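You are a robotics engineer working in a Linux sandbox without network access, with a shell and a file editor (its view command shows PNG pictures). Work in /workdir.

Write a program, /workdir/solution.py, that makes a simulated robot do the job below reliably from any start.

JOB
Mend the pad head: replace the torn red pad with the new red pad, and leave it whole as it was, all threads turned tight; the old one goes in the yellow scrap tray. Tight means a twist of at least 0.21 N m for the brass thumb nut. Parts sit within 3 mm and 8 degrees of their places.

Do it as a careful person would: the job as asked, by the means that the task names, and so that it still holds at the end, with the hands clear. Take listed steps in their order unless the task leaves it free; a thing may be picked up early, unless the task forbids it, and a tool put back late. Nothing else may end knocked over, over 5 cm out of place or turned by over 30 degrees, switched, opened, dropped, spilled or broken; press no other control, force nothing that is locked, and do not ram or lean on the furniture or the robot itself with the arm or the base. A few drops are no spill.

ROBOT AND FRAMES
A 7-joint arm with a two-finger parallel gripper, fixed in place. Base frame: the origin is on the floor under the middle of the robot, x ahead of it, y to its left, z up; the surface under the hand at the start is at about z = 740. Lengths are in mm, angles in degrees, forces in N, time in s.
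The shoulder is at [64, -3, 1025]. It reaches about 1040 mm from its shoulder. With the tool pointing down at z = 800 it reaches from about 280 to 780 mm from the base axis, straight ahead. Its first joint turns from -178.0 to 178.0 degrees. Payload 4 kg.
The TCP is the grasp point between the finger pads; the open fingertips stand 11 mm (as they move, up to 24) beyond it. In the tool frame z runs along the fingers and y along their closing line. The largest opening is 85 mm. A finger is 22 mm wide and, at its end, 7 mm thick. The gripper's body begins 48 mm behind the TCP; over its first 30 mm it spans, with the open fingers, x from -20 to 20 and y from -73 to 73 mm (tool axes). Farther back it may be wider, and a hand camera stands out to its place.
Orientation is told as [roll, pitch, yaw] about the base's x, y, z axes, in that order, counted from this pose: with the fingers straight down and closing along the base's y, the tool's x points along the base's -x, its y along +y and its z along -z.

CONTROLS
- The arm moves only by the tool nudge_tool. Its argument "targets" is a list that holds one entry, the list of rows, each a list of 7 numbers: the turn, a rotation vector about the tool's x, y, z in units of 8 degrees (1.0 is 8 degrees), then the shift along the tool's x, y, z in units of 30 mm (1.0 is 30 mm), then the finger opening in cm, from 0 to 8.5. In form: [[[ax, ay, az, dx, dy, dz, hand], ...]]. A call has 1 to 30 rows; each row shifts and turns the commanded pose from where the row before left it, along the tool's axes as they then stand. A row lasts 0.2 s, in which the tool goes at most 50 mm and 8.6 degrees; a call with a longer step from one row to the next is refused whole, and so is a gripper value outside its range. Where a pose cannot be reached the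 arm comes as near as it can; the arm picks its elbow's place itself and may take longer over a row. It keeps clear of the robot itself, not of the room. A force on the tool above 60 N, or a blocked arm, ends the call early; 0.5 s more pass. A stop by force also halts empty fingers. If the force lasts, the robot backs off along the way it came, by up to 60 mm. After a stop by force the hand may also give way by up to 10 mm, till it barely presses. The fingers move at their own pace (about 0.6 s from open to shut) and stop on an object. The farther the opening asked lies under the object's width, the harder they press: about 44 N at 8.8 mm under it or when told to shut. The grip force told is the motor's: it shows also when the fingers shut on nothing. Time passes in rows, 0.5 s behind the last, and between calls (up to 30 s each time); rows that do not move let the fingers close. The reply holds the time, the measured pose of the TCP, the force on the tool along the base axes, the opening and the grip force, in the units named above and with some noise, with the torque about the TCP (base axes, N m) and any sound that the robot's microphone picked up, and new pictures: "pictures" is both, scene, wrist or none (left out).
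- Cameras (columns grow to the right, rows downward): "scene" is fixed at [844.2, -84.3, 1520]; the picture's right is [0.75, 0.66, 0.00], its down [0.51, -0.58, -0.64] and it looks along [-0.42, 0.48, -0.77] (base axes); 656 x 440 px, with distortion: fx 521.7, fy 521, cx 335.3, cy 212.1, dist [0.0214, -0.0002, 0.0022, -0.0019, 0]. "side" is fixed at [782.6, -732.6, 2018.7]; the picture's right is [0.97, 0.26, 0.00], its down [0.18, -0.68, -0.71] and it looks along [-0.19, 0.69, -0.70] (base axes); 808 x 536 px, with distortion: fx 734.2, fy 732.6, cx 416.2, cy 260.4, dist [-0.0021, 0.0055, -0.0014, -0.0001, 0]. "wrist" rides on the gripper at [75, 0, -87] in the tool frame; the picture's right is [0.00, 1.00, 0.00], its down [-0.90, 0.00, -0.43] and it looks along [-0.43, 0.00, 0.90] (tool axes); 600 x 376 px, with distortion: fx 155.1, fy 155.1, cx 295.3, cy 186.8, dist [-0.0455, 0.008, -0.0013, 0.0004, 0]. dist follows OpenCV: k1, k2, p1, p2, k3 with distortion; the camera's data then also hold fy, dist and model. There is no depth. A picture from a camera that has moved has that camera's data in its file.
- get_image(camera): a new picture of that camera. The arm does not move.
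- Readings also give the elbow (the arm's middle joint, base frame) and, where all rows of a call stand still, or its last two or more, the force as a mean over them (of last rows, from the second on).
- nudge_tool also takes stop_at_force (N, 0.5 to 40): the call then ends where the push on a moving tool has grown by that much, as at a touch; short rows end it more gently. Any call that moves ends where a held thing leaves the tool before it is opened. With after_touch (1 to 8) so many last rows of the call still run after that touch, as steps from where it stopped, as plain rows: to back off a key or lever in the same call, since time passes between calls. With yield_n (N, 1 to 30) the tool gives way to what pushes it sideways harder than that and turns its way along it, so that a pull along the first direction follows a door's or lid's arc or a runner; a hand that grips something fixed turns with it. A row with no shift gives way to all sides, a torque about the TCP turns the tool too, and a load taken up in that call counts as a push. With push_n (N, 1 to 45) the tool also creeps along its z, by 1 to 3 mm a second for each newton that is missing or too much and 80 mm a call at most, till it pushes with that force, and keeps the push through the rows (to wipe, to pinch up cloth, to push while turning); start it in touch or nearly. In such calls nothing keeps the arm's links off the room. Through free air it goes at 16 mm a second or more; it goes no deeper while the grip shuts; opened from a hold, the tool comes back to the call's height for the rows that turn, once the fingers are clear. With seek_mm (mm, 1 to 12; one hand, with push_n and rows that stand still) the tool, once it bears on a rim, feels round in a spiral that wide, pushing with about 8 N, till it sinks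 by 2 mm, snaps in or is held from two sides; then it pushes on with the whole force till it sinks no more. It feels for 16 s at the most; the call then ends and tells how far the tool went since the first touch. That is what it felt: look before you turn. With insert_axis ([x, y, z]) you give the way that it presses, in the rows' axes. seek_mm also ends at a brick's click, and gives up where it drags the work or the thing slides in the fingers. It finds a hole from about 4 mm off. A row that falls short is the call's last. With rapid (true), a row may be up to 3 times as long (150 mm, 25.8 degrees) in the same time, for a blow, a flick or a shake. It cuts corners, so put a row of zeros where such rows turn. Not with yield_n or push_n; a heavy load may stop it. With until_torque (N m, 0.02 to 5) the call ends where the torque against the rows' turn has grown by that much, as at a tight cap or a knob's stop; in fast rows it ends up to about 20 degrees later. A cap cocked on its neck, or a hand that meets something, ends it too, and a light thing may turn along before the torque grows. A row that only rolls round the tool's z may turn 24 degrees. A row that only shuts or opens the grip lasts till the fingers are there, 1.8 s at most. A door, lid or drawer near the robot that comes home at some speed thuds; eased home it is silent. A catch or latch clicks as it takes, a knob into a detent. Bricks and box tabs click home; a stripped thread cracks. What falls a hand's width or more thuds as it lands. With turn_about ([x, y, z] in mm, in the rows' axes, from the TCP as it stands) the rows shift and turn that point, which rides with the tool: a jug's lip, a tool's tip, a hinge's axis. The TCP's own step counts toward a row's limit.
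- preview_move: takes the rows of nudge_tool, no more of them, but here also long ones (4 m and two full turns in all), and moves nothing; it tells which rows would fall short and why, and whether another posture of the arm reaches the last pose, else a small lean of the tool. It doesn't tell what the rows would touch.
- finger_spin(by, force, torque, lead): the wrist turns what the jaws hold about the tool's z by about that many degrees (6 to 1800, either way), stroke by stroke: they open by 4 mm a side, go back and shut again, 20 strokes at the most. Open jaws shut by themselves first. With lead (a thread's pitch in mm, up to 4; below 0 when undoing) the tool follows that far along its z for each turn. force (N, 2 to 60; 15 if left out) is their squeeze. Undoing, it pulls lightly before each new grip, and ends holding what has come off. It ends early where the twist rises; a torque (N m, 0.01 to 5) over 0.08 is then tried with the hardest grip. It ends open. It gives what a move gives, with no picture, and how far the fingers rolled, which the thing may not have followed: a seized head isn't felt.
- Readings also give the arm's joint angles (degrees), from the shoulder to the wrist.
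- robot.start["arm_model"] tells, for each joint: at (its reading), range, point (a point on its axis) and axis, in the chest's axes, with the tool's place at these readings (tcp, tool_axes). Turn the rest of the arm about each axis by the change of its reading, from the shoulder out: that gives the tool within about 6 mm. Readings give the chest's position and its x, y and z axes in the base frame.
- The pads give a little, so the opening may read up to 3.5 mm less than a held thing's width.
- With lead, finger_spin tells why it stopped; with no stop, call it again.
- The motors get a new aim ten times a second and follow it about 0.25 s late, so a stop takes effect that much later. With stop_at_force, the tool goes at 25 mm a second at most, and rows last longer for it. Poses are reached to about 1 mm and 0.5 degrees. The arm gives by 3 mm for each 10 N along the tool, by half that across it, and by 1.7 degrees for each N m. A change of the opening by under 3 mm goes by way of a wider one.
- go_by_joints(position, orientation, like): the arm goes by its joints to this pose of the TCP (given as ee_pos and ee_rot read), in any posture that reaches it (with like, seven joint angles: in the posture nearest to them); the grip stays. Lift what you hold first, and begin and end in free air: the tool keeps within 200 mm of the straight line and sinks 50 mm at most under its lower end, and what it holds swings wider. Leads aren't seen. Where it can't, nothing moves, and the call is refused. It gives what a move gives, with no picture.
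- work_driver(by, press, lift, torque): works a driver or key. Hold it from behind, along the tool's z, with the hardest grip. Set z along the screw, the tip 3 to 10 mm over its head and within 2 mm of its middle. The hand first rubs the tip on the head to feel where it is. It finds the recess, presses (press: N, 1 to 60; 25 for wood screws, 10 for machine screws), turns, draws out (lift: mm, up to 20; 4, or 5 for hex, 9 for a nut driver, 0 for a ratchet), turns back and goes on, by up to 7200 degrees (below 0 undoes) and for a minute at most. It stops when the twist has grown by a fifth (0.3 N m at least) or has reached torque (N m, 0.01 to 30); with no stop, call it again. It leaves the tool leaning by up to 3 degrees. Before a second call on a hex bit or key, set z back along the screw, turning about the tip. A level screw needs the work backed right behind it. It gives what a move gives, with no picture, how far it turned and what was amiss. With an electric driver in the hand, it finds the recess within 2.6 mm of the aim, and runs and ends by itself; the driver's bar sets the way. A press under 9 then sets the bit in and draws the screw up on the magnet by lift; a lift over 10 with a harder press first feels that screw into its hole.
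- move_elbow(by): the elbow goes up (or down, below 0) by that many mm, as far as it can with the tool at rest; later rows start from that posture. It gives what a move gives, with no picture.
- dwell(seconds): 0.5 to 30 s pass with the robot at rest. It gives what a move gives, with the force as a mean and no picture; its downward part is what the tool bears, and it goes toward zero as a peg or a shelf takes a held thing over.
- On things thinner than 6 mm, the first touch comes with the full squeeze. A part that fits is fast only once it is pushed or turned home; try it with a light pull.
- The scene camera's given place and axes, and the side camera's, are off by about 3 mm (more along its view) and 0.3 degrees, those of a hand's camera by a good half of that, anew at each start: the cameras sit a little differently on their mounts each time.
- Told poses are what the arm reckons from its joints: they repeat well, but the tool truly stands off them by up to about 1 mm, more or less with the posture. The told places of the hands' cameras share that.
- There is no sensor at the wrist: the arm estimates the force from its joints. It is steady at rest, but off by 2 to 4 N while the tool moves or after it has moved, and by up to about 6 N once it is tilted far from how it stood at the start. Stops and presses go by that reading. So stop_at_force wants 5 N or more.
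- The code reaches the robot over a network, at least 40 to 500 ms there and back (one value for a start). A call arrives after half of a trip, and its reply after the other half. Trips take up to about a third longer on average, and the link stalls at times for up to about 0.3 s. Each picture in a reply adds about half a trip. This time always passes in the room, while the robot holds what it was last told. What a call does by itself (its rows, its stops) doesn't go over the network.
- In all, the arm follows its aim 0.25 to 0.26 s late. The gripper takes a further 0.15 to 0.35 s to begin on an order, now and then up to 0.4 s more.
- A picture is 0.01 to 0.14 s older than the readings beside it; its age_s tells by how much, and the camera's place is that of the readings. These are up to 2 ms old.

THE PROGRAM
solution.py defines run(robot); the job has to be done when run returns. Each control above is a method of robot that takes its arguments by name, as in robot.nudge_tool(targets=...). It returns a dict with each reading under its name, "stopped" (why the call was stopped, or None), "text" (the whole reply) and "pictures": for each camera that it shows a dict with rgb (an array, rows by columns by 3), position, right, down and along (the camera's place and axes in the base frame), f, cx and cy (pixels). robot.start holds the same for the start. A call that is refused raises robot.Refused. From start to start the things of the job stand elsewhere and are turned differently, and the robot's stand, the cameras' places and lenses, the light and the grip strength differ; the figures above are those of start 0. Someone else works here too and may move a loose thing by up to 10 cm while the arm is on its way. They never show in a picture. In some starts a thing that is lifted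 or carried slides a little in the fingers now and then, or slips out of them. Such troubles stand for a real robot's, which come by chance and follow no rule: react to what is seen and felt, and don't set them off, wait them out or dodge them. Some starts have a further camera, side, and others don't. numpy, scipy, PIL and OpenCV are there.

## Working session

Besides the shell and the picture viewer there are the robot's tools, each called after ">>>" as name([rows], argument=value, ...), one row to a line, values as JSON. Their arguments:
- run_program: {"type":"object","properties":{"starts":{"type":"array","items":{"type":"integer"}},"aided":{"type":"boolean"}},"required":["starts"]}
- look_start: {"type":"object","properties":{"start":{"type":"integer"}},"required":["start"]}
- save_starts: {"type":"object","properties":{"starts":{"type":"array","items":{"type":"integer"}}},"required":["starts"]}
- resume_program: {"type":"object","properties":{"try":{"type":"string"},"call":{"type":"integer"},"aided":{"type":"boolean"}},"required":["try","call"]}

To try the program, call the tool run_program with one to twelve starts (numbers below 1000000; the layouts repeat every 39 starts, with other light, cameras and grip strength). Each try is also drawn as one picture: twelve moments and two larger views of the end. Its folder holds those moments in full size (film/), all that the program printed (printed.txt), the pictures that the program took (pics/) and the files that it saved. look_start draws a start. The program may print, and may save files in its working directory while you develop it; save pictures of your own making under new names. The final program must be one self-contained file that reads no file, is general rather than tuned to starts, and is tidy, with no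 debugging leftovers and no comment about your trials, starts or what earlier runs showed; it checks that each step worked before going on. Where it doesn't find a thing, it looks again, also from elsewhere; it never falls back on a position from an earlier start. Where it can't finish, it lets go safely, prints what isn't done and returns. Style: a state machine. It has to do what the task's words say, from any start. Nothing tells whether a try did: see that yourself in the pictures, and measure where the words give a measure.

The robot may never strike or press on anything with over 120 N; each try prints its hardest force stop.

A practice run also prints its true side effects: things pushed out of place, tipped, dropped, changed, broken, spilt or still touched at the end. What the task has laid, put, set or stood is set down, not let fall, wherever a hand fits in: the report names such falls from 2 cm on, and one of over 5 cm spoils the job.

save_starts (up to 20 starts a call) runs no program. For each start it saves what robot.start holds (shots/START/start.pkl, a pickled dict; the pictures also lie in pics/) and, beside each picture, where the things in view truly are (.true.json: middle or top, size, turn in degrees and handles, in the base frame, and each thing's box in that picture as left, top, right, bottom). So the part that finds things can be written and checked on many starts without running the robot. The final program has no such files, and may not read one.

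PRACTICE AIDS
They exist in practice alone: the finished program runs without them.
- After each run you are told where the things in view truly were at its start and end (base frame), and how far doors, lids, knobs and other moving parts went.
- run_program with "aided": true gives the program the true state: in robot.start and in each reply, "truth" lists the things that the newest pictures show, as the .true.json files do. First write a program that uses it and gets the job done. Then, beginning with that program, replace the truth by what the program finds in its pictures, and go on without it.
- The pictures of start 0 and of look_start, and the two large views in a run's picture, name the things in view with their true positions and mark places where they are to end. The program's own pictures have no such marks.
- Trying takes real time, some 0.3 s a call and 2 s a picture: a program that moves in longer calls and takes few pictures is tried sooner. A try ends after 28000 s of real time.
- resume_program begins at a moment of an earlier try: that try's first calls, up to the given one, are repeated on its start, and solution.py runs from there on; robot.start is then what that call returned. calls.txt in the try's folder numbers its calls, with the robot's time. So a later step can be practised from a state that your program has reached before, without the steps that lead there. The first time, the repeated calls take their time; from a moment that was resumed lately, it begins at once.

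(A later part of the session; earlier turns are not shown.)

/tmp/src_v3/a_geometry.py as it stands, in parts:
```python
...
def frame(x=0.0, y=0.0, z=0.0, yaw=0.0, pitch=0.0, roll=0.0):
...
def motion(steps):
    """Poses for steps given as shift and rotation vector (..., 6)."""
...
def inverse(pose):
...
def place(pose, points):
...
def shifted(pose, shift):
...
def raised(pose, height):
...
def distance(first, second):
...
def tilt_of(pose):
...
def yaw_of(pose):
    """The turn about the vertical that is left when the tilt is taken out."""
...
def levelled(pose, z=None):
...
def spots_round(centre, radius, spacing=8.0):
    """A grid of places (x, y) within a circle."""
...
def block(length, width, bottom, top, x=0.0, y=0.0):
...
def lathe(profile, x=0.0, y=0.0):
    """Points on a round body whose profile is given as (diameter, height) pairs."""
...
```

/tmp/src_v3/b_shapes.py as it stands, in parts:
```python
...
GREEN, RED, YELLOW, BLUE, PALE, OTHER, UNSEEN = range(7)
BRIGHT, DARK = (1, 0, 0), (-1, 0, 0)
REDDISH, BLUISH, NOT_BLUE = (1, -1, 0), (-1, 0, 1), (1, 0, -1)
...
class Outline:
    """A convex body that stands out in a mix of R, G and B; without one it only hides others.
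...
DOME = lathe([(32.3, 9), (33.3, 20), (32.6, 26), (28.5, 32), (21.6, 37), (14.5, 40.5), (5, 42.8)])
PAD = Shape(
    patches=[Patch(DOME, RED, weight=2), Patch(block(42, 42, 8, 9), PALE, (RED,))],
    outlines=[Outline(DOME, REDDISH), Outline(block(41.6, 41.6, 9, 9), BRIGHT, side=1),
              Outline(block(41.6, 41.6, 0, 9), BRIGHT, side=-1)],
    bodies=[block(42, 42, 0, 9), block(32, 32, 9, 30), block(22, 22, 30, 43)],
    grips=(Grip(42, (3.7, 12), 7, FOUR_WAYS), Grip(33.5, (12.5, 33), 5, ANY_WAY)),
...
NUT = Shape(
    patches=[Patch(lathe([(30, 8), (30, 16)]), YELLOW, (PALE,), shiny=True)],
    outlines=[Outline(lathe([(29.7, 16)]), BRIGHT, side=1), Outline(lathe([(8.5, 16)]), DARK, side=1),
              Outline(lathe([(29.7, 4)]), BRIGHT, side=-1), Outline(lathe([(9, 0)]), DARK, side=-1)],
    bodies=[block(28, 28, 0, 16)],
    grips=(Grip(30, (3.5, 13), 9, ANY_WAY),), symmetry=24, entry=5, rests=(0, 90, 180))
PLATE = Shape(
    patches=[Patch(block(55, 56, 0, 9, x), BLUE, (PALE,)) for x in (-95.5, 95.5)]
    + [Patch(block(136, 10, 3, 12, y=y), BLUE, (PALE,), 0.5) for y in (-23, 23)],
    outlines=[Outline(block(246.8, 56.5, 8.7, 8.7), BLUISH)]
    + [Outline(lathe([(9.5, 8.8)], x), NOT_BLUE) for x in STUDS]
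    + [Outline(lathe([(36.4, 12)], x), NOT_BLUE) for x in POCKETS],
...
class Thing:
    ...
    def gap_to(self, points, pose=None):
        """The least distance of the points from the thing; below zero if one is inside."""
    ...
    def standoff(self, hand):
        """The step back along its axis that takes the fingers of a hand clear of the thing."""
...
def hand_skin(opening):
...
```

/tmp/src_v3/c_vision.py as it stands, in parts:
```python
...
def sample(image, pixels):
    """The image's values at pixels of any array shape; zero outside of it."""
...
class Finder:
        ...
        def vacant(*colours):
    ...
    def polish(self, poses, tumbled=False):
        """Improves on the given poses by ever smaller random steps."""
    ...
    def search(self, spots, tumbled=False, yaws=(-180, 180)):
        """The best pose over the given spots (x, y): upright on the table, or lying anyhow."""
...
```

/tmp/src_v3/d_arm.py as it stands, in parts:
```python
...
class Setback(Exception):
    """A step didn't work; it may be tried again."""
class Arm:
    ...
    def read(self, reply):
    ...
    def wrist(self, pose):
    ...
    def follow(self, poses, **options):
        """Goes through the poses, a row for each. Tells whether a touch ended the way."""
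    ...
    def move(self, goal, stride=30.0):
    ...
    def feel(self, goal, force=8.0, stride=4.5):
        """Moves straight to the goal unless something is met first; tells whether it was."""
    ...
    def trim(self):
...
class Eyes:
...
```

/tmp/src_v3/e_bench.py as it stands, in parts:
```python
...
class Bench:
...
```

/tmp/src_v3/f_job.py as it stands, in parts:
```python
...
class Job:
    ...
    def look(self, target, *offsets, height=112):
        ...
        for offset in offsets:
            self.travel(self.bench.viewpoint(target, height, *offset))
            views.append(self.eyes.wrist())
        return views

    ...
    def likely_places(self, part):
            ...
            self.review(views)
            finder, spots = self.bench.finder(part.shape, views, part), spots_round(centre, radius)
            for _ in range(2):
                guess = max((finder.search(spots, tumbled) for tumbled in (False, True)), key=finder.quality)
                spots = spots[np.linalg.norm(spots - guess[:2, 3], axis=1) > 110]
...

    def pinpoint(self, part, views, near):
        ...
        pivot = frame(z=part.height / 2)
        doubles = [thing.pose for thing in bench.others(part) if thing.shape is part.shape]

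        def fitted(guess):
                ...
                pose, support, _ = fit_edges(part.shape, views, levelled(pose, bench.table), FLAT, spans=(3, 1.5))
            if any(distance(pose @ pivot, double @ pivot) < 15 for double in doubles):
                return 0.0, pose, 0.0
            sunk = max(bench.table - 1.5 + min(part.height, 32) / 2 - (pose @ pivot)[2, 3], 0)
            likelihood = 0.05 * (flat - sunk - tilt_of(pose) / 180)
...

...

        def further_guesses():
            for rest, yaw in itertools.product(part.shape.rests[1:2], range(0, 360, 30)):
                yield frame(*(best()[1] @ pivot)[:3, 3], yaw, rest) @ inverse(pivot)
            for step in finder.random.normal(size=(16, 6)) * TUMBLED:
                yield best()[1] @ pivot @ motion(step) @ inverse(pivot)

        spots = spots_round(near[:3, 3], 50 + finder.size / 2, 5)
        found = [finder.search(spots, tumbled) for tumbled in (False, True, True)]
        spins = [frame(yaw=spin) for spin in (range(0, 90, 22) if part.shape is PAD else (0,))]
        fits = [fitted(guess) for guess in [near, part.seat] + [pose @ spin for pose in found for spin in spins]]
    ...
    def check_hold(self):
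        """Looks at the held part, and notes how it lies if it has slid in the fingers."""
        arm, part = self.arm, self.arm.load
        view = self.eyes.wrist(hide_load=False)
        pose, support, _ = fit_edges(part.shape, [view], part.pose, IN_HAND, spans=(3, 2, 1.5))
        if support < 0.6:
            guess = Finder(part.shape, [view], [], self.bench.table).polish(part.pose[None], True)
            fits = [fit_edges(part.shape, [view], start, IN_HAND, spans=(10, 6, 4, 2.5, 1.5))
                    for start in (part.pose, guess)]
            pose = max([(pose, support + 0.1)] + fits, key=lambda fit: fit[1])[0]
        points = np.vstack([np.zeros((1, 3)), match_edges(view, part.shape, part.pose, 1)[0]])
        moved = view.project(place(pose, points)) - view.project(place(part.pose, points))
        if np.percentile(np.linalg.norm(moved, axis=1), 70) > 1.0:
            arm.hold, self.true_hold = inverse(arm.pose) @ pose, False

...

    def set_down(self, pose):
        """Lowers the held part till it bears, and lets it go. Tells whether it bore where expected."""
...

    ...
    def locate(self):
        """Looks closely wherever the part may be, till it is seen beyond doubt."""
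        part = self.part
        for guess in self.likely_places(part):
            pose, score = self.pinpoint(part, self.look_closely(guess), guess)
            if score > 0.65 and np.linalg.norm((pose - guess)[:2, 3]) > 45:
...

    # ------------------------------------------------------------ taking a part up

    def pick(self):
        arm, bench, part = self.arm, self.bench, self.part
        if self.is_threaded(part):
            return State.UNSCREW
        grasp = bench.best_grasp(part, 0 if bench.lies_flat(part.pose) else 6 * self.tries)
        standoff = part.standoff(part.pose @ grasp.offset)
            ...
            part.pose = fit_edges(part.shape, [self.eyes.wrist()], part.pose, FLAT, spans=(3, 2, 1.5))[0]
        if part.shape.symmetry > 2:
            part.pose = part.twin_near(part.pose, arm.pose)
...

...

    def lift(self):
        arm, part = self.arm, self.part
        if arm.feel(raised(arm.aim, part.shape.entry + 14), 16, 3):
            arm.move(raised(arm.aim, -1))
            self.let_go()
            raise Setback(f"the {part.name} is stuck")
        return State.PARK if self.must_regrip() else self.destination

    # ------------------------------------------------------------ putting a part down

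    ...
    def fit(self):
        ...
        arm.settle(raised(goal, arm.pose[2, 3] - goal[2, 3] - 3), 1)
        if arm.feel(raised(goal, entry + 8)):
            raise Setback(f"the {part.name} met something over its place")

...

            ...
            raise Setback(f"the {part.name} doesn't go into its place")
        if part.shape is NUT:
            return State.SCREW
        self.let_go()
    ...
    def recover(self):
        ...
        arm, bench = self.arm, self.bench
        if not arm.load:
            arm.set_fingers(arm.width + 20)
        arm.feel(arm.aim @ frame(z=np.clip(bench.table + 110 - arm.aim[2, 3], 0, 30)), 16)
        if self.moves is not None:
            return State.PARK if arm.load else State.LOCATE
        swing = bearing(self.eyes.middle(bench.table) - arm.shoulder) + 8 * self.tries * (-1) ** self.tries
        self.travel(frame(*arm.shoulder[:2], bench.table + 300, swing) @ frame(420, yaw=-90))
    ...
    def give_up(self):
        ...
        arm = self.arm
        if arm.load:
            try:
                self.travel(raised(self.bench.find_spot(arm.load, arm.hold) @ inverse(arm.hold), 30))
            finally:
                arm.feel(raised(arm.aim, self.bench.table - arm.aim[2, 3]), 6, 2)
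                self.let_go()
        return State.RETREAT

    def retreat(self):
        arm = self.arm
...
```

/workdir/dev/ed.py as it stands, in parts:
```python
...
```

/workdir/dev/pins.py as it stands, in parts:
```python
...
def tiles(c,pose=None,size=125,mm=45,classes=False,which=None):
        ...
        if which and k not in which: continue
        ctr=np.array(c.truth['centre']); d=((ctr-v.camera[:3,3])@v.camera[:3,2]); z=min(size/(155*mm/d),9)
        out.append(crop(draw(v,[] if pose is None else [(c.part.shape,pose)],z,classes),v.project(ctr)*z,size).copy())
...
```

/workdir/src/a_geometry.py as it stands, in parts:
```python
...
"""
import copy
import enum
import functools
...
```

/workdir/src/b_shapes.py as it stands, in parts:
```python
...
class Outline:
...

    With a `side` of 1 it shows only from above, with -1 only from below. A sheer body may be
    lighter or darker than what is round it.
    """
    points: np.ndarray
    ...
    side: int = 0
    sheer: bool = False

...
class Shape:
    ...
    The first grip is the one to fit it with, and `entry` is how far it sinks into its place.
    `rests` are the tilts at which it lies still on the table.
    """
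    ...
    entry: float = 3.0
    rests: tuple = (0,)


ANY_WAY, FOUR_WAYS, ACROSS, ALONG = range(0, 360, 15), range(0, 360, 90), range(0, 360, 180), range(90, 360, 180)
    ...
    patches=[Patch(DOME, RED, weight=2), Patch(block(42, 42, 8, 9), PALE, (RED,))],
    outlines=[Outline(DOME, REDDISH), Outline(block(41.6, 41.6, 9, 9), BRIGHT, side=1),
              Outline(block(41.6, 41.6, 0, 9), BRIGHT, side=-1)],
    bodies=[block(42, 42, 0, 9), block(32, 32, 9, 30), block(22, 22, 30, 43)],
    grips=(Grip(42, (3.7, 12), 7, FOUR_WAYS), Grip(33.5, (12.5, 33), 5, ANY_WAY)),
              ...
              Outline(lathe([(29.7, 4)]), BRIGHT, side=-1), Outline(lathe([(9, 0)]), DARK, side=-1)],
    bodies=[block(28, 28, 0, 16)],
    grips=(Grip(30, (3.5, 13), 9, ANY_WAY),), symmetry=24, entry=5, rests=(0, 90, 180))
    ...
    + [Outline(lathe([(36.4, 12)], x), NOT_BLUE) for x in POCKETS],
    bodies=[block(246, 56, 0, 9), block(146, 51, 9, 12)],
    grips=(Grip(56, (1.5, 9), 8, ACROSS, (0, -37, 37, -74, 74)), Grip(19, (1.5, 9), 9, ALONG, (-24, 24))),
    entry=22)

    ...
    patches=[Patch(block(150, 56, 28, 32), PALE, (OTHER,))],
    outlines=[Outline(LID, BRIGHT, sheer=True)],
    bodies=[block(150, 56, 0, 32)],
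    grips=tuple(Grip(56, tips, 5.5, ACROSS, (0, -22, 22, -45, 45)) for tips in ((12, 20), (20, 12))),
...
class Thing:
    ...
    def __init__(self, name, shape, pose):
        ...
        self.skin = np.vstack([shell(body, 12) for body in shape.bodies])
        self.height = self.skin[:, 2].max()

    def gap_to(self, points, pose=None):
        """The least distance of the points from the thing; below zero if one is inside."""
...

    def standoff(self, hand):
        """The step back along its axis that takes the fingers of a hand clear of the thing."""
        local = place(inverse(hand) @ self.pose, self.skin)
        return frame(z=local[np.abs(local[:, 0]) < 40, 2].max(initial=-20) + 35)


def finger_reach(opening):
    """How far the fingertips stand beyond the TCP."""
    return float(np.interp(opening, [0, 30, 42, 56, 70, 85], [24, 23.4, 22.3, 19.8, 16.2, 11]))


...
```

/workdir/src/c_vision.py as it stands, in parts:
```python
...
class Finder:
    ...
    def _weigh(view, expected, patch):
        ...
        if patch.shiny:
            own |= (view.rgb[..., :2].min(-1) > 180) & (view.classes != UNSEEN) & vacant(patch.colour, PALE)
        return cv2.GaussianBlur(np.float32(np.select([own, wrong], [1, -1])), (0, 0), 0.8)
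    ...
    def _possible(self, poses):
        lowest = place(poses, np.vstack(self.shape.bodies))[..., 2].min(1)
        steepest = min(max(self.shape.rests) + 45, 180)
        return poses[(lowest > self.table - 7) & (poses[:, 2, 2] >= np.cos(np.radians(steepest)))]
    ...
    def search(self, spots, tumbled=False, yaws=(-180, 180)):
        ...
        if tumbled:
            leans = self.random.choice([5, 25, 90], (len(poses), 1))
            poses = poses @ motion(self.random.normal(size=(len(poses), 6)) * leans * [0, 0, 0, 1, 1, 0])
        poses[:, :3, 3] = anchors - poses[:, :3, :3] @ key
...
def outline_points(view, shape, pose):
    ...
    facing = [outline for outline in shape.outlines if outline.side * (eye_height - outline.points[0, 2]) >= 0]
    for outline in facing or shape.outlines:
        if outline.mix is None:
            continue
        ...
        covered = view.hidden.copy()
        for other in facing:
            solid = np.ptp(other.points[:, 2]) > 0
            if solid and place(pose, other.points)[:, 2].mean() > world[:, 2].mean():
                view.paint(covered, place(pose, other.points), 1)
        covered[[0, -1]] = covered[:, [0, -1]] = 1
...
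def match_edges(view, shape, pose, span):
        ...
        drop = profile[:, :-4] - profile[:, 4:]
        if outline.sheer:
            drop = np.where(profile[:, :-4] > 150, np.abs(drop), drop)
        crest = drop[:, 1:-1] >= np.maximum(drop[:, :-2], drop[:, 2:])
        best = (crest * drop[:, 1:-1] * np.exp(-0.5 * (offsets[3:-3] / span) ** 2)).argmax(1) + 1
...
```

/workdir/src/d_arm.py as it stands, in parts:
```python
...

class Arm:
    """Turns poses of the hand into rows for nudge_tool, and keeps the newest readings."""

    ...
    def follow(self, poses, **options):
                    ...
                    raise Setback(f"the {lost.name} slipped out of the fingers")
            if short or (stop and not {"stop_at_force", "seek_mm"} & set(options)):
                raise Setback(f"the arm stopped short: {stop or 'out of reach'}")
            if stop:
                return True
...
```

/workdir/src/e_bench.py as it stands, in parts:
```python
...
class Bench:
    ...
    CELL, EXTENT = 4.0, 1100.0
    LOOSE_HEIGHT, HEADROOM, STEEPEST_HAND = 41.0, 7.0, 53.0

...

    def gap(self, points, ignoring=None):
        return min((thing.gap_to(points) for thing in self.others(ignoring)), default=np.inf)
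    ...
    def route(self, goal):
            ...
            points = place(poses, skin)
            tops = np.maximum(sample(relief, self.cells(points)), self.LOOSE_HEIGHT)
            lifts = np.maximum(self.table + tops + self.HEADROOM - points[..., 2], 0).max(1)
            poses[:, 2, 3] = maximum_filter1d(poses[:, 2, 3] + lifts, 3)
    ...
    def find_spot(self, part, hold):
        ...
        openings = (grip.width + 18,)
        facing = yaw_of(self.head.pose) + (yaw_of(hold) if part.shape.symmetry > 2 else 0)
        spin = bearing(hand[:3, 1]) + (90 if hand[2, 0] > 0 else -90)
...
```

View /workdir/pics/z.jpg

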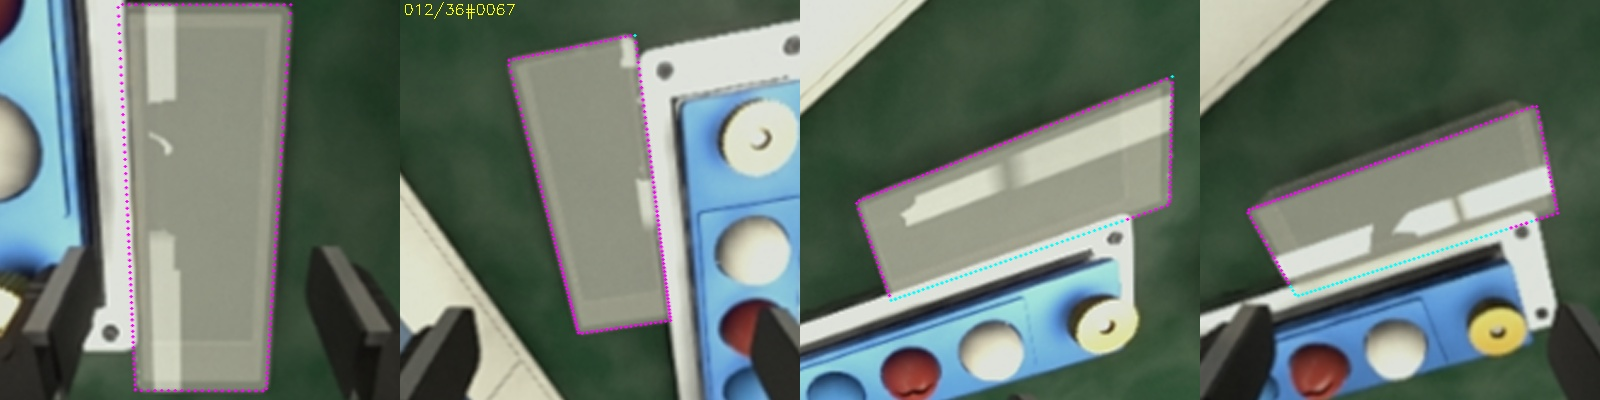

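```bash
cd /workdir; export OMP_NUM_THREADS=1; cat > /tmp/e.py <<'E'
exec(open('/workdir/dev/ed.py').read())
sub(B,'''    With a `side` of 1 it shows only from above, with -1 only from below. A sheer body may be
    lighter or darker than what is round it.
''','''    With a `side` of 1 it shows only from above, with -1 only from below. Where it is brighter
    than `sheer`, what is round it may be brighter still.
''')
sub(B,"sheer: bool = False","sheer: float = np.inf")
sub(B,"sheer=True","sheer=150")
sub(B,"`rests` are the tilts at which it lies still on the table.","`rests` are the tilts at which it lies still on the table; on its side it shows its `profile`.")
sub(B,"    rests: tuple = (0,)\n","    rests: tuple = (0,)\n    profile: tuple = ()\n")
sub(B,'''Outline(block(41.6, 41.6, 9, 9), BRIGHT, side=1),
              Outline(block(41.6, 41.6, 0, 9), BRIGHT, side=-1)],
''','''Outline(block(41.6, 41.6, 9, 9), BRIGHT, side=1)],
    profile=(Outline(DOME, REDDISH), Outline(block(41.6, 41.6, 0, 9), BRIGHT, sheer=0)),
''')
sub(B,'''    bodies=[block(28, 28, 0, 16)],''','''    profile=(Outline(lathe([(29.7, 4), (29.7, 16)]), NOT_BLUE), Outline(lathe([(22, 0), (22, 4)]), NOT_BLUE)),
    bodies=[block(28, 28, 0, 16)],''')
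sub(C,'''    for outline in facing or shape.outlines:
''','''    lying = shape.profile if abs(pose[2, 2]) < 0.5 else ()
    for outline in lying or facing or shape.outlines:
''')
sub(C,'''        for other in facing:
            solid = np.ptp(other.points[:, 2]) > 0
            if solid and place(pose, other.points)[:, 2].mean() > world[:, 2].mean():
''','''        for other in lying or facing:
            solid = other is not outline and np.ptp(other.points[:, 2]) > 0
            if solid and (lying or place(pose, other.points)[:, 2].mean() > world[:, 2].mean()):
''')
sub(C,'''        if outline.sheer:
            drop = np.where(profile[:, :-4] > 150, np.abs(drop), drop)
''','''        drop = np.where(profile[:, :-4] > outline.sheer, np.abs(drop), drop)
''')
sub(C,"max(self.shape.rests) + 45","max(self.shape.rests) + 70")
sub(B,"    entry=22)","    entry=22)")
sub(F,'''            for rest, yaw in itertools.product(part.shape.rests[1:2], range(0, 360, 30)):
                yield frame(*(best()[1] @ pivot)[:3, 3], yaw, rest) @ inverse(pivot)
''','''            for rest, yaw in itertools.product(part.shape.rests[1:2], range(0, 360, 30)):
                yield frame(*(best()[1] @ pivot)[:3, 3], yaw, rest) @ inverse(pivot)
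            for roll in (-55, 55) if part.shape is PLATE else ():
                leaning = shifted(levelled(found[-1]), (0, 0, 8)) @ frame(roll=roll)
                yield finder.polish(leaning[None], True)
''')
E
python3 /tmp/e.py; cat > dev/pin_some.py <<'E'
exec(open('/workdir/dev/pins.py').read())
from multiprocessing import Pool
cv2.setNumThreads(1)
def one(t):
    c=case(path(t,sys.argv[1])); t0=time.process_time(); p,s=c.job.pinpoint(c.part,c.views,c.near); e=err(c,p)
    print(c.tag,c.part.name,uvz(c),c.truth['tilt'],round(s,2),np.round(e),round(time.process_time()-t0))
    return tiles(c,p,size=100,mm=32 if c.part.shape is NUT else 50 if c.part.shape is PAD else 130)
sheet(sum(Pool(2).map(one,sys.argv[2:],1),[]),8)
E
python3 dev/pin_some.py 012 10#332 22#373 26#184 3#145 3#173 8#294 31#287 20#175
```

```text
012/10#0332 torn pad [-15, -14, 43] 96 0.94 [2. 0.] 8
012/3#0145 thumb nut [-22, -189, 14] 90 1.28 [3. 3.] 3
012/3#0173 thumb nut [-22, -189, 14] 90 1.0 [203. -75.] 6
012/31#0287 clamp plate [0, -12, 52] 54 0.18 [ 57. -46.] 9
012/22#0373 new pad [-264, 26, 16] 105 0.79 [1. 1.] 7
012/26#0184 torn pad [95, 128, 17] 106 1.08 [2. 0.] 5
012/8#0294 clamp plate [21, -28, 41] 61 0.41 [ 7. -5.] 9
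012/20#0175 clamp plate [-1, -40, 23] 43 0.85 [ 1. -3.] 9
```

View /workdir/pics/z.jpg

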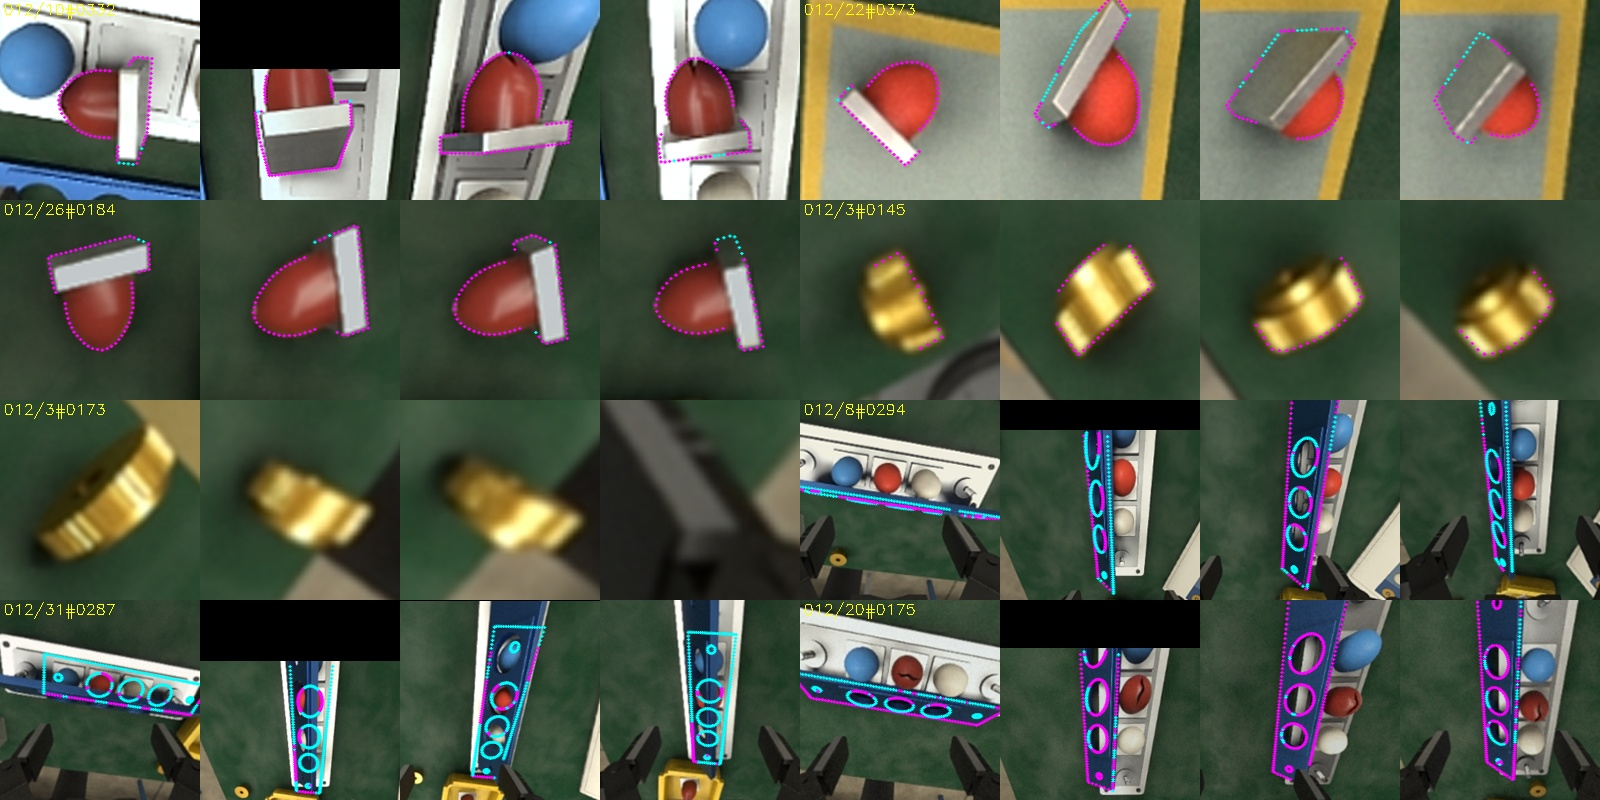

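```bash
cd /workdir; export OMP_NUM_THREADS=1; cat > /tmp/e.py <<'E'
exec(open('/workdir/dev/ed.py').read())
sub(C,"abs(pose[2, 2]) < 0.5","abs(pose[2, 2]) < 0.77")
sub(B,"    bodies=[block(246, 56, 0, 9), block(146","    profile=(Outline(block(246.4, 56.4, 0, 9.5), BLUISH),),\n    bodies=[block(246, 56, 0, 9), block(146")
between(F,"            for roll in (-55, 55)","            for step in finder.random","")
sub(F,"""        found = [finder.search(spots, tumbled) for tumbled in (False, True, True)]
""","""        found = [finder.search(spots, tumbled, yaw_of(near) + np.array([-spread, spread]))
                 for tumbled, spread in ((False, 180), (True, 180), (True, 180), (True, 12), (True, 12))]
""")
sub(C,"""            leans = self.random.choice([5, 25, 90], (len(poses), 1))
""","""            leans = self.random.choice([4, 25, 90], (len(poses), 6))
""")
E
python3 /tmp/e.py; sed -i 's/ctr=np.array(c.truth\[.centre.\]); d=/ctr=np.array(c.truth["centre"]) if pose is None else pose[:3,3]; d=/; s/z=min(size\/(155\*mm\/d),9)/z=np.clip(size\/(155*mm\/d),.3,9)/' dev/pins.py; python3 dev/pin_some.py 012 3#173 9#505 8#294 31#287 20#175 20#502
```

```text
012/9#0505 thumb nut [205, 104, 15] 90 1.0 [190. -71.] 10
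012/31#0287 clamp plate [0, -12, 52] 54 0.63 [47.  1.] 11
012/20#0502 dust cover [-4, -7, 59] 4 0.61 [12. 75.] 5
012/3#0173 thumb nut [-22, -189, 14] 90 1.01 [203. -77.] 9
012/8#0294 clamp plate [21, -28, 41] 61 1.03 [1. 0.] 11
012/20#0175 clamp plate [-1, -40, 23] 43 1.08 [ 2. -1.] 11
```

View /workdir/pics/z.jpg

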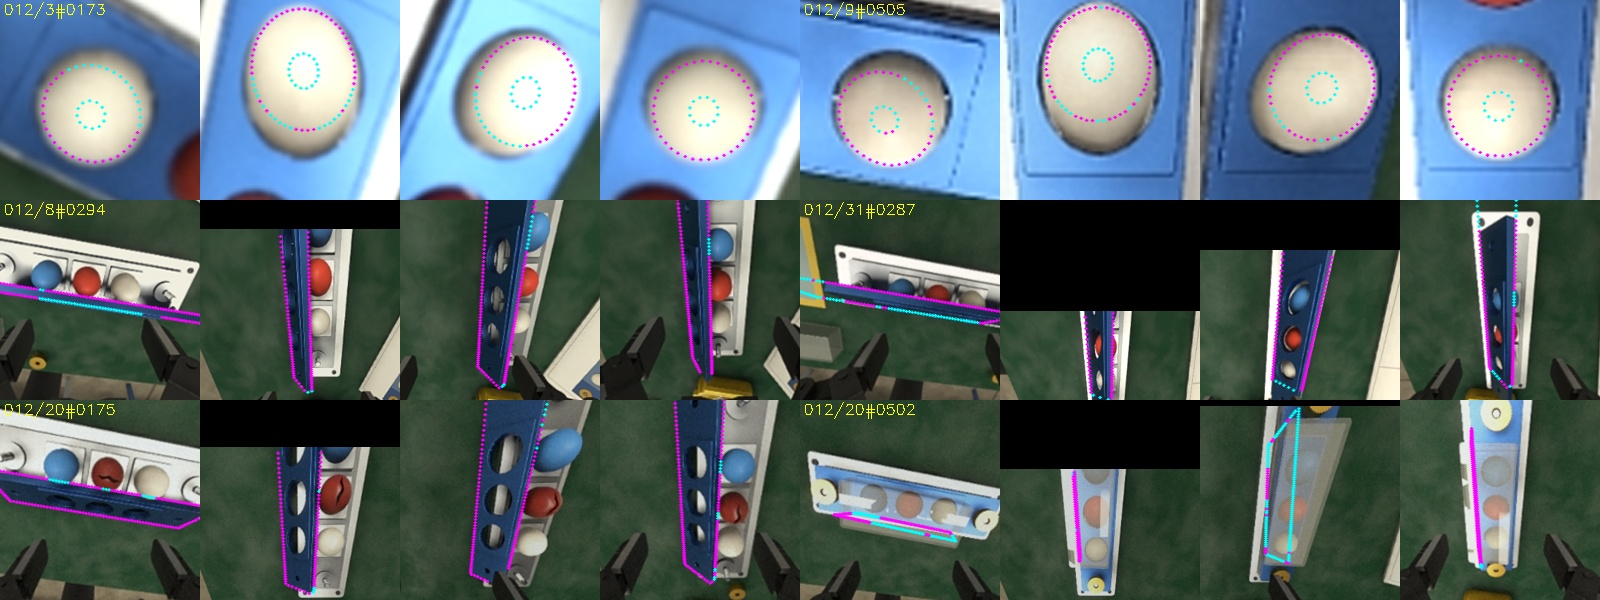

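```bash
cd /workdir; export OMP_NUM_THREADS=1; cat > /tmp/e.py <<'E'
exec(open('/workdir/dev/ed.py').read())
sub(C,"vacant(patch.colour, PALE)","vacant(YELLOW, PALE, RED)")
sub(B,"    bodies=[block(150, 56, 0, 32)],","    profile=(Outline(block(149.6, 55.6, 0, 32), BRIGHT, sheer=150),),\n    bodies=[block(150, 56, 0, 32)],")
sub(F,"""        doubles = [thing.pose for thing in bench.others(part) if thing.shape is part.shape]
""","""        lookalikes = [thing for thing in bench.others(part) if thing.is_round and part.is_round]
""")
sub(F,"""            if any(distance(pose @ pivot, double @ pivot) < 15 for double in doubles):
""","""            if any(thing.gap_to([(pose @ pivot)[:3, 3]]) < 3 for thing in lookalikes):
""")
sub(F,"""            for step in finder.random.normal""","""            for share in (-0.2, 0.2, -0.1, 0.1):
                yield best()[1] @ frame(x=share * finder.size)
            for step in finder.random.normal""")
sub(B,"        self.height = self.skin[:, 2].max()\n","        self.height = self.skin[:, 2].max()\n        self.is_round = shape.symmetry > 2\n")
sub(F,"if part.shape.symmetry > 2:","if part.is_round:")
sub(E,"if part.shape.symmetry > 2 else","if part.is_round else")
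E
python3 /tmp/e.py; python3 dev/pin_some.py 012 3#173 9#505 31#287 20#502 10#112 36#50; timeout 560 python3 dev/pin_test.py
```

```text
012/3#0173 thumb nut [-22, -189, 14] 90 0.35 [268. -78.] 9
012/31#0287 clamp plate [0, -12, 52] 54 0.85 [1. 1.] 12
012/36#0050 dust cover [77, 72, 16] 0 1.16 [1. 0.] 5
67 good of 84 cpu max 12.8
lowest good [(0.68, '010/8#0230'), (0.92, '010/8#0244'), (np.float64(1.1), '010/5#0286'), (1.11, '010/33#0464'), (1.19, '010/8#0149'), (np.float64(1.2), '010/1#0174'), (np.float64(1.2), '010/1#0220'), (np.float64(1.21), '010/1#0197')]
010/14#0154 thumb nut [105, 1, 56] 0 368 0.78 316.2 66 7.2
010/14#0162 thumb nut [105, 1, 56] 0 309 0.67 311.6 70 6.9
010/14#0254 thumb nut [105, 1, 56] 0 341 0.66 298.4 91 7.6
010/20#0194 thumb nut [-49, -190, 8] 0 264 0.74 261.1 84 7.0
010/33#0152 thumb nut [-103, -18, 48] 0 221 0.83 218.4 81 7.4
010/33#0160 thumb nut [-103, -18, 48] 0 209 0.65 177.8 62 7.3
010/5#0180 thumb nut [105, 0, 55] 0 198 1.32 3.0 49 5.1
010/5#0194 thumb nut [105, 0, 55] 0 318 1.15 7.4 53 5.5
010/5#0232 thumb nut [105, 0, 55] 0 318 0.72 308.8 67 6.1
010/5#0240 thumb nut [105, 0, 55] 0 284 0.77 3.0 27 6.6
010/9#0324 thumb nut [105, 1, 55] 0 312 0.67 314.3 65 7.8
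```

View /workdir/pics/z.jpg

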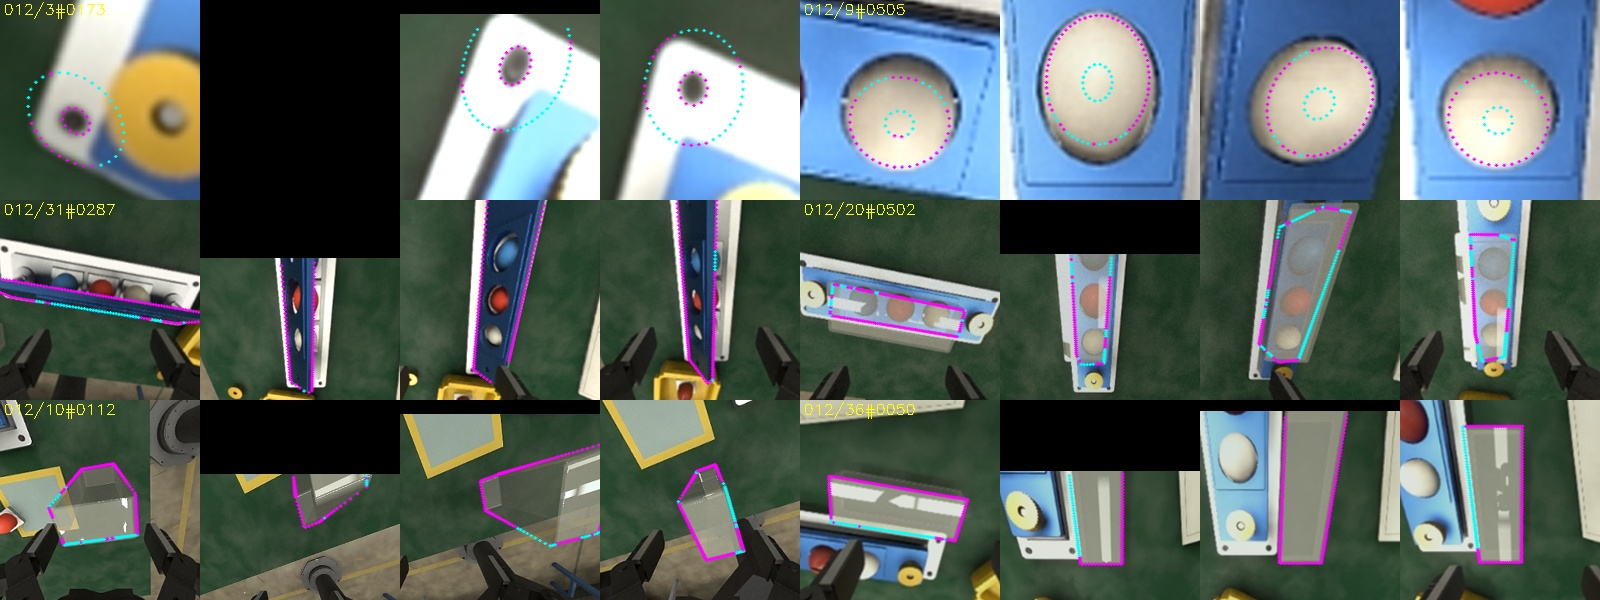

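```bash
cd /workdir; export OMP_NUM_THREADS=1; cat > /tmp/e.py <<'E'
exec(open('/workdir/dev/ed.py').read())
sub(B,"bodies=[block(28, 28, 0, 16)],","bodies=[lathe([(22, 0), (29.5, 4), (29.5, 16)])],")
sub(F,"sunk = max(bench.table - 1.5 + min(part.height, 32) / 2 - (pose @ pivot)[2, 3], 0)",
      "sunk = max(bench.table - 2 - place(pose, np.vstack(part.shape.bodies))[:, 2].min(), 0)")
# out of reach while looking
sub(A,"import copy\n","import contextlib\nimport copy\n")
sub(D,'''class Arm:
''','''class OutOfReach(Setback):
    """The arm came only as near to a pose as it could."""


class Arm:
''')
sub(D,'''            if short or (stop and not {"stop_at_force", "seek_mm"} & set(options)):
                raise Setback(f"the arm stopped short: {stop or 'out of reach'}")
''','''            if short:
                raise OutOfReach("a place is out of the arm's reach")
            if stop and not {"stop_at_force", "seek_mm"} & set(options):
                raise Setback(f"the arm stopped short: {stop}")
''')
sub(F,'''            self.travel(self.bench.viewpoint(target, height, *offset))
''','''            with contextlib.suppress(OutOfReach):
                self.travel(self.bench.viewpoint(target, height, *offset))
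''')
sub(E,'''    def gap(self, points, ignoring=None):''','''    def table_spots(self, centre, radius):
        """A grid of places round a centre that lie on the table and within the arm's reach."""
        spots = spots_round(centre, radius)
        table = cv2.morphologyEx(np.float32(self.room > 0), cv2.MORPH_CLOSE, np.ones((55, 55), np.uint8))
        near = np.linalg.norm(spots - self.arm.shoulder[:2], axis=1) < self.arm.links.sum() + 180
        return spots[near & (sample(table, self.cells(spots)) > 0.5)]

    def gap(self, points, ignoring=None):''')
sub(F,'''            finder, spots = self.bench.finder(part.shape, views, part), spots_round(centre, radius)
            for _ in range(2):
''','''            finder, spots = self.bench.finder(part.shape, views, part), self.bench.table_spots(centre, radius)
            for _ in range(2):
                if not len(spots):
                    break
''')
# headroom
sub(E,"LOOSE_HEIGHT, HEADROOM, STEEPEST_HAND = 41.0, 7.0, 53.0","LOOSE_HEIGHT, HEADROOM, STEEPEST_HAND = 41.0, 11.0, 53.0")
sub(E,'''            tops = np.maximum(sample(relief, self.cells(points)), self.LOOSE_HEIGHT)
''','''            tops = sample(relief, self.cells(points))
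            tops = np.where(tops > self.LOOSE_HEIGHT + 5, tops + self.HEADROOM, self.LOOSE_HEIGHT)
''')
# locate: best of all if nothing is beyond doubt
between(F,'''        """Looks closely wherever the part may be''','''    # ------------------------------------------------------------ taking a part up''','''        """Looks closely wherever the part may be, till it is seen beyond doubt; else takes the best sighting."""
        part, sightings = self.part, []
        for guess in self.likely_places(part):
            score, pose = self.pinpoint(part, self.look_closely(guess), guess)
            if score > 0.65 and np.linalg.norm((pose - guess)[:2, 3]) > 45:
                score, pose = self.pinpoint(part, self.look_closely(pose), pose)
            sightings.append((score, pose))
            if score > 0.8:
                break
        score, pose = max(sightings, key=lambda sighting: sighting[0])
        if score < 0.6:
            self.tries += 2
            raise Setback(f"the {part.name} isn't seen")
        part.pose = pose
        return self.finish_move() if self.destination is State.SCRAP and self.is_in_tray(part) else State.PICK

''')
sub(F,"score, pose = self.pinpoint(","pose, score = self.pinpoint(",0)
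# hold checks
sub(F,'''        arm, part = self.arm, self.arm.load
        view = self.eyes.wrist(hide_load=False)
''','''        arm, part = self.arm, self.arm.load
        if max(tilt_of(arm.hold), tilt_of(part.pose)) > 60:
            return
        view = self.eyes.wrist(hide_load=False)
''')
sub(F,'''"""Looks at the held part, and notes how it lies if it has slid in the fingers."""''','''"""Looks at the held part, if it shows its top, and notes how it lies if it has slid in the fingers."""''')
sub(F,'''            pose = max([(pose, support + 0.1)] + fits, key=lambda fit: fit[1])[0]
''','''            pose, support = max([(pose, support + 0.1)] + fits, key=lambda fit: fit[1])[:2]
''')
sub(F,"if np.percentile(np.linalg.norm(moved, axis=1), 70) > 1.0:","if support > 0.35 and np.percentile(np.linalg.norm(moved, axis=1), 70) > 1.0:")
between(F,"    def lift(self):","    # ------------------------------------------------------------ putting a part down",'''    def lift(self):
        self.draw_up(self.part.shape.entry + 14)
        self.check_hold()
        return State.PARK if self.must_regrip() else self.destination

''')
sub(F,'''    def set_down(self, pose):''','''    def draw_up(self, height):
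        """Raises the held part gently, and lets it go if it sticks."""
        if self.arm.feel(raised(self.arm.aim, height), 13, 3):
            self.arm.move(raised(self.arm.aim, -1))
            self.let_go()
            raise Setback(f"the {self.part.name} is stuck")

    def set_down(self, pose):''')
sub(F,'''        arm, bench, part = self.arm, self.bench, self.part
        self.check_hold()
        for _ in range(3):
            spot''','''        arm, bench, part = self.arm, self.bench, self.part
        for _ in range(3):
            spot''')
sub(F,'''        if not arm.load:
            arm.set_fingers(arm.width + 20)
        arm.feel(arm.aim @ frame(z=np.clip(bench.table + 110 - arm.aim[2, 3], 0, 30)), 16)
        if self.moves is not None:
            return State.PARK if arm.load else State.LOCATE
''','''        if arm.load:
            self.draw_up(25)
            self.check_hold()
            return State.PARK
        arm.set_fingers(arm.width + 20)
        arm.feel(arm.aim @ frame(z=np.clip(bench.table + 110 - arm.aim[2, 3], 0, 30)), 16)
        if self.moves is not None:
            return State.LOCATE
''')
sub(F,"0 if bench.lies_flat(part.pose) else 6 * self.tries","6 * max(self.tries - 2 * bench.lies_flat(part.pose), 0)")
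# fit guard
between(F,"        if arm.feel(raised(goal, entry + 8)):","        if part.shape is NUT:\n            return State.SCREW",'''        hanging = arm.reply["ft_force"][2]

        def is_home():
            arm.follow([arm.aim])
            return arm.pose[2, 3] - goal[2, 3] < 1.4

        touched = arm.feel(raised(goal, entry + 8))
        for _ in range(2):
            for height in (7, 5, 3.5, 2.5, 2, 1.5):
                if touched or arm.reply["ft_force"][2] > hanging + 7:
                    raise Setback(f"the {part.name} met something over its place")
                arm.move(raised(goal, entry + height))
                if arm.trim() and height < 4:
                    break
            arm.feel(raised(goal, entry - 3), 5, 0.8) or arm.feel(raised(goal, -3), 6, 1.2)
            if not is_home():
                arm.follow([arm.aim] * 3, push_n=8, seek_mm=3)
            if is_home():
                break
            self.draw_up(goal[2, 3] + entry + 8 - arm.aim[2, 3])
        else:
            raise Setback(f"the {part.name} doesn't go into its place")
''')
# standoff
between(B,"    def standoff(self, hand):","def finger_reach",'''    def standoff(self, hand):
        """The step back along its axis from which a hand can rise without touching the thing."""
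        local = place(inverse(hand) @ self.pose, self.skin)
        step = frame(z=local[np.abs(local[:, 0]) < 40, 2].max(initial=-20) + 35)
        while min(self.gap_to(place(raised(hand @ step, rise), hand_skin(30))) for rise in range(0, 150, 15)) < 8:
            step = step @ frame(z=10)
        return step


''')
E
python3 /tmp/e.py; sed -i 's/,round(time.process_time()-t0))/,round(time.process_time()-t0),flush=True)/' dev/pin_some.py; python3 dev/pin_some.py 012 3#145 9#505 20#502 10#112 22#373; timeout 500 python3 dev/pin_test.py
```

```text
012/3#0145 thumb nut [-22, -189, 14] 90 1.32 [3. 3.] 5
012/9#0505 thumb nut [205, 104, 15] 90 0.46 [88. 38.] 9
012/20#0502 dust cover [-4, -7, 59] 4 0.8 [15. 71.] 5
012/10#0112 dust cover [-212, -130, 74] 90 0.77 [29. -4.] 5
012/22#0373 new pad [-264, 26, 16] 105 0.84 [1. 0.] 11
68 good of 84 cpu max 13.7
lowest good [(0.7, '010/8#0230'), (np.float64(0.89), '010/9#0194'), (0.92, '010/8#0244'), (np.float64(1.1), '010/5#0286'), (1.11, '010/33#0464'), (1.19, '010/8#0149'), (np.float64(1.2), '010/1#0174'), (np.float64(1.2), '010/1#0220')]
010/14#0162 thumb nut [105, 1, 56] 0 309 0.74 6.2 111 8.3
010/20#0194 thumb nut [-49, -190, 8] 0 264 0.65 261.1 83 8.1
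010/5#0180 thumb nut [105, 0, 55] 0 198 1.32 3.0 49 5.6
010/5#0194 thumb nut [105, 0, 55] 0 318 1.15 7.6 53 5.9
010/5#0232 thumb nut [105, 0, 55] 0 318 1.05 5.1 91 4.7
010/5#0240 thumb nut [105, 0, 55] 0 284 0.82 2.2 26 7.3
```

```bash
cd /workdir; export OMP_NUM_THREADS=1; cat > /tmp/a.py <<'E'
import glob,re,ast
import numpy as np
# force growth in FIT approach, and LIFT forces, in normal runs
g=[];L=[]
for f in sorted(glob.glob('runs/01[123]_*/log.txt')):
    blocks=re.split(r'^== ',open(f).read(),flags=re.M)
    for b in blocks:
        if b.startswith('FIT'):
            ls=[l for l in b.split('\n') if l.startswith('  #')]
            k=[i for i,l in enumerate(ls) if "'stop_at_force': 8" in l]; m=[i for i,l in enumerate(ls) if "'stop_at_force': 5" in l]
            if k and m:
                F=[ast.literal_eval(re.search(r' F(\[.*?\])',l)[1])[2] for l in ls[k[0]-1:m[0]]]
                g.append((round(max(F[1:])-F[0],1),f[5:16],b[:28]))
print(len(g),sorted(g)[-6:])
E
python3 /tmp/a.py; cat > /tmp/a.py <<'E'
exec(open('/workdir/dev/rv.py').read())
ims=[]
for n in ('013_start74','013_start68','013_start71','013_start76','013_start61','013_start49'):
    r=Run(n); j=r.job(200); b=j.bench; im=np.dstack([np.uint8(b.room>0)*120]*3)
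    for p in b.cells(b.table_spots(b.head.pose[:3,3],600)): im[int(p[1]),int(p[0])]=(0,255,255)
    for t in b.things: cv2.circle(im,tuple(int(x) for x in b.cells(t.pose[:3,3])),3,(0,0,255),-1)
    ims.append(im[200:,230:])
sheet(ims,3)
E
python3 /tmp/a.py
```

```text
144 [(2.4, '013_start39', 'FIT new pad call 217 t 480.6'), (2.5, '012_start20', 'FIT new pad call 262 t 611.5'), (2.5, '013_start42', 'FIT clamp plate call 266 t 5'), (3.4, '011_start58', 'FIT thumb nut call 281 t 624'), (3.6, '013_start73', 'FIT clamp plate call 223 t 5'), (12.0, '013_start74', 'FIT clamp plate call 230 t 5')]
```

View /workdir/pics/z.jpg

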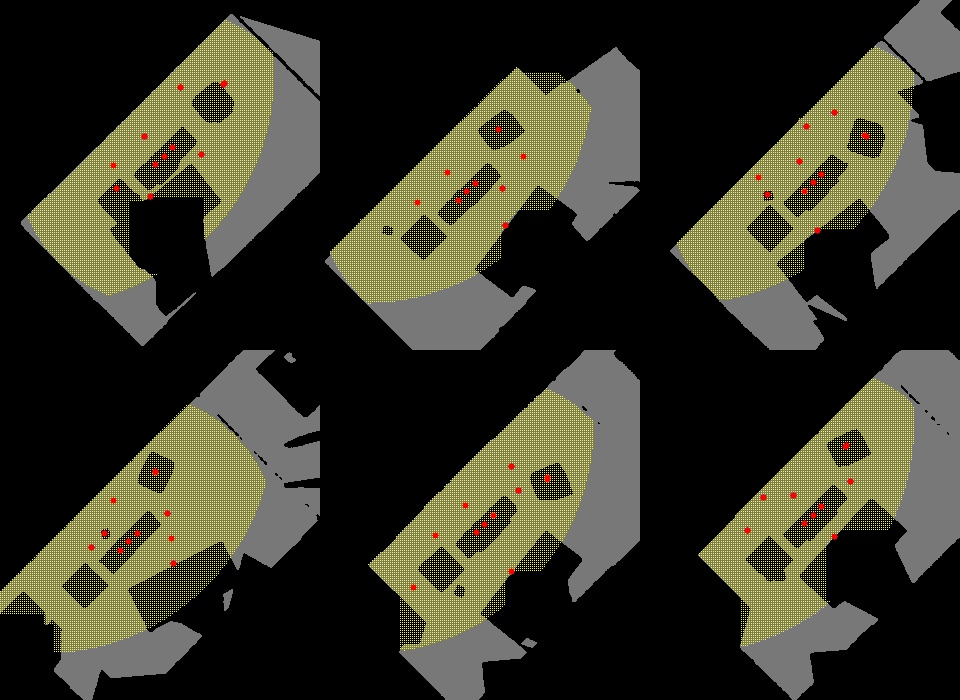

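```bash
cd /workdir; export OMP_NUM_THREADS=1; cat > /tmp/e.py <<'E'
exec(open('/workdir/dev/ed.py').read())
sub(B,"    profile=(Outline(block(149.6, 55.6, 0, 32), BRIGHT, sheer=150),),\n","")
sub(E,'''        table = cv2.morphologyEx(np.float32(self.room > 0), cv2.MORPH_CLOSE, np.ones((55, 55), np.uint8))
''','''        hull = cv2.convexHull(cv2.findNonZero(np.uint8(self.room > 8)))
        table = cv2.fillConvexPoly(np.zeros_like(self.room), hull, 1) * (self.relief() < 100)
''')
sub(F,'''            for step in finder.random.normal(size=(16, 6)) * TUMBLED:
''','''            for step in finder.random.normal(size=(24, 6)) * (10, 10, 4, 4, 2, 5):
                yield shifted(levelled(near), (0, 0, min(part.seat[2, 3] + 4 - near[2, 3], 0))) @ motion(step)
            for step in finder.random.normal(size=(16, 6)) * TUMBLED:
''')
E
python3 /tmp/e.py; python3 dev/pin_some.py 012 20#502 10#112 8#176 9#239; python3 dev/pin_some.py 010 8#230 9#194 8#244
```

```text
012/10#0112 dust cover [-212, -130, 74] 90 0.59 [17. 12.] 6
012/20#0502 dust cover [-4, -7, 59] 4 1.19 [ 1. -1.] 6
012/8#0176 clamp plate [0, 0, 37] 0 0.87 [1. 1.] 13
012/9#0239 clamp plate [0, 0, 37] 0 0.85 [0. 0.] 13
010/9#0194 thumb nut [105, 1, 55] 0 0.88 [3. 1.] 10
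010/8#0230 torn pad [182, -3, 17] 106 0.68 [ 1. -0.] 14
010/8#0244 torn pad [182, -3, 17] 106 0.92 [0. 0.] 11
```

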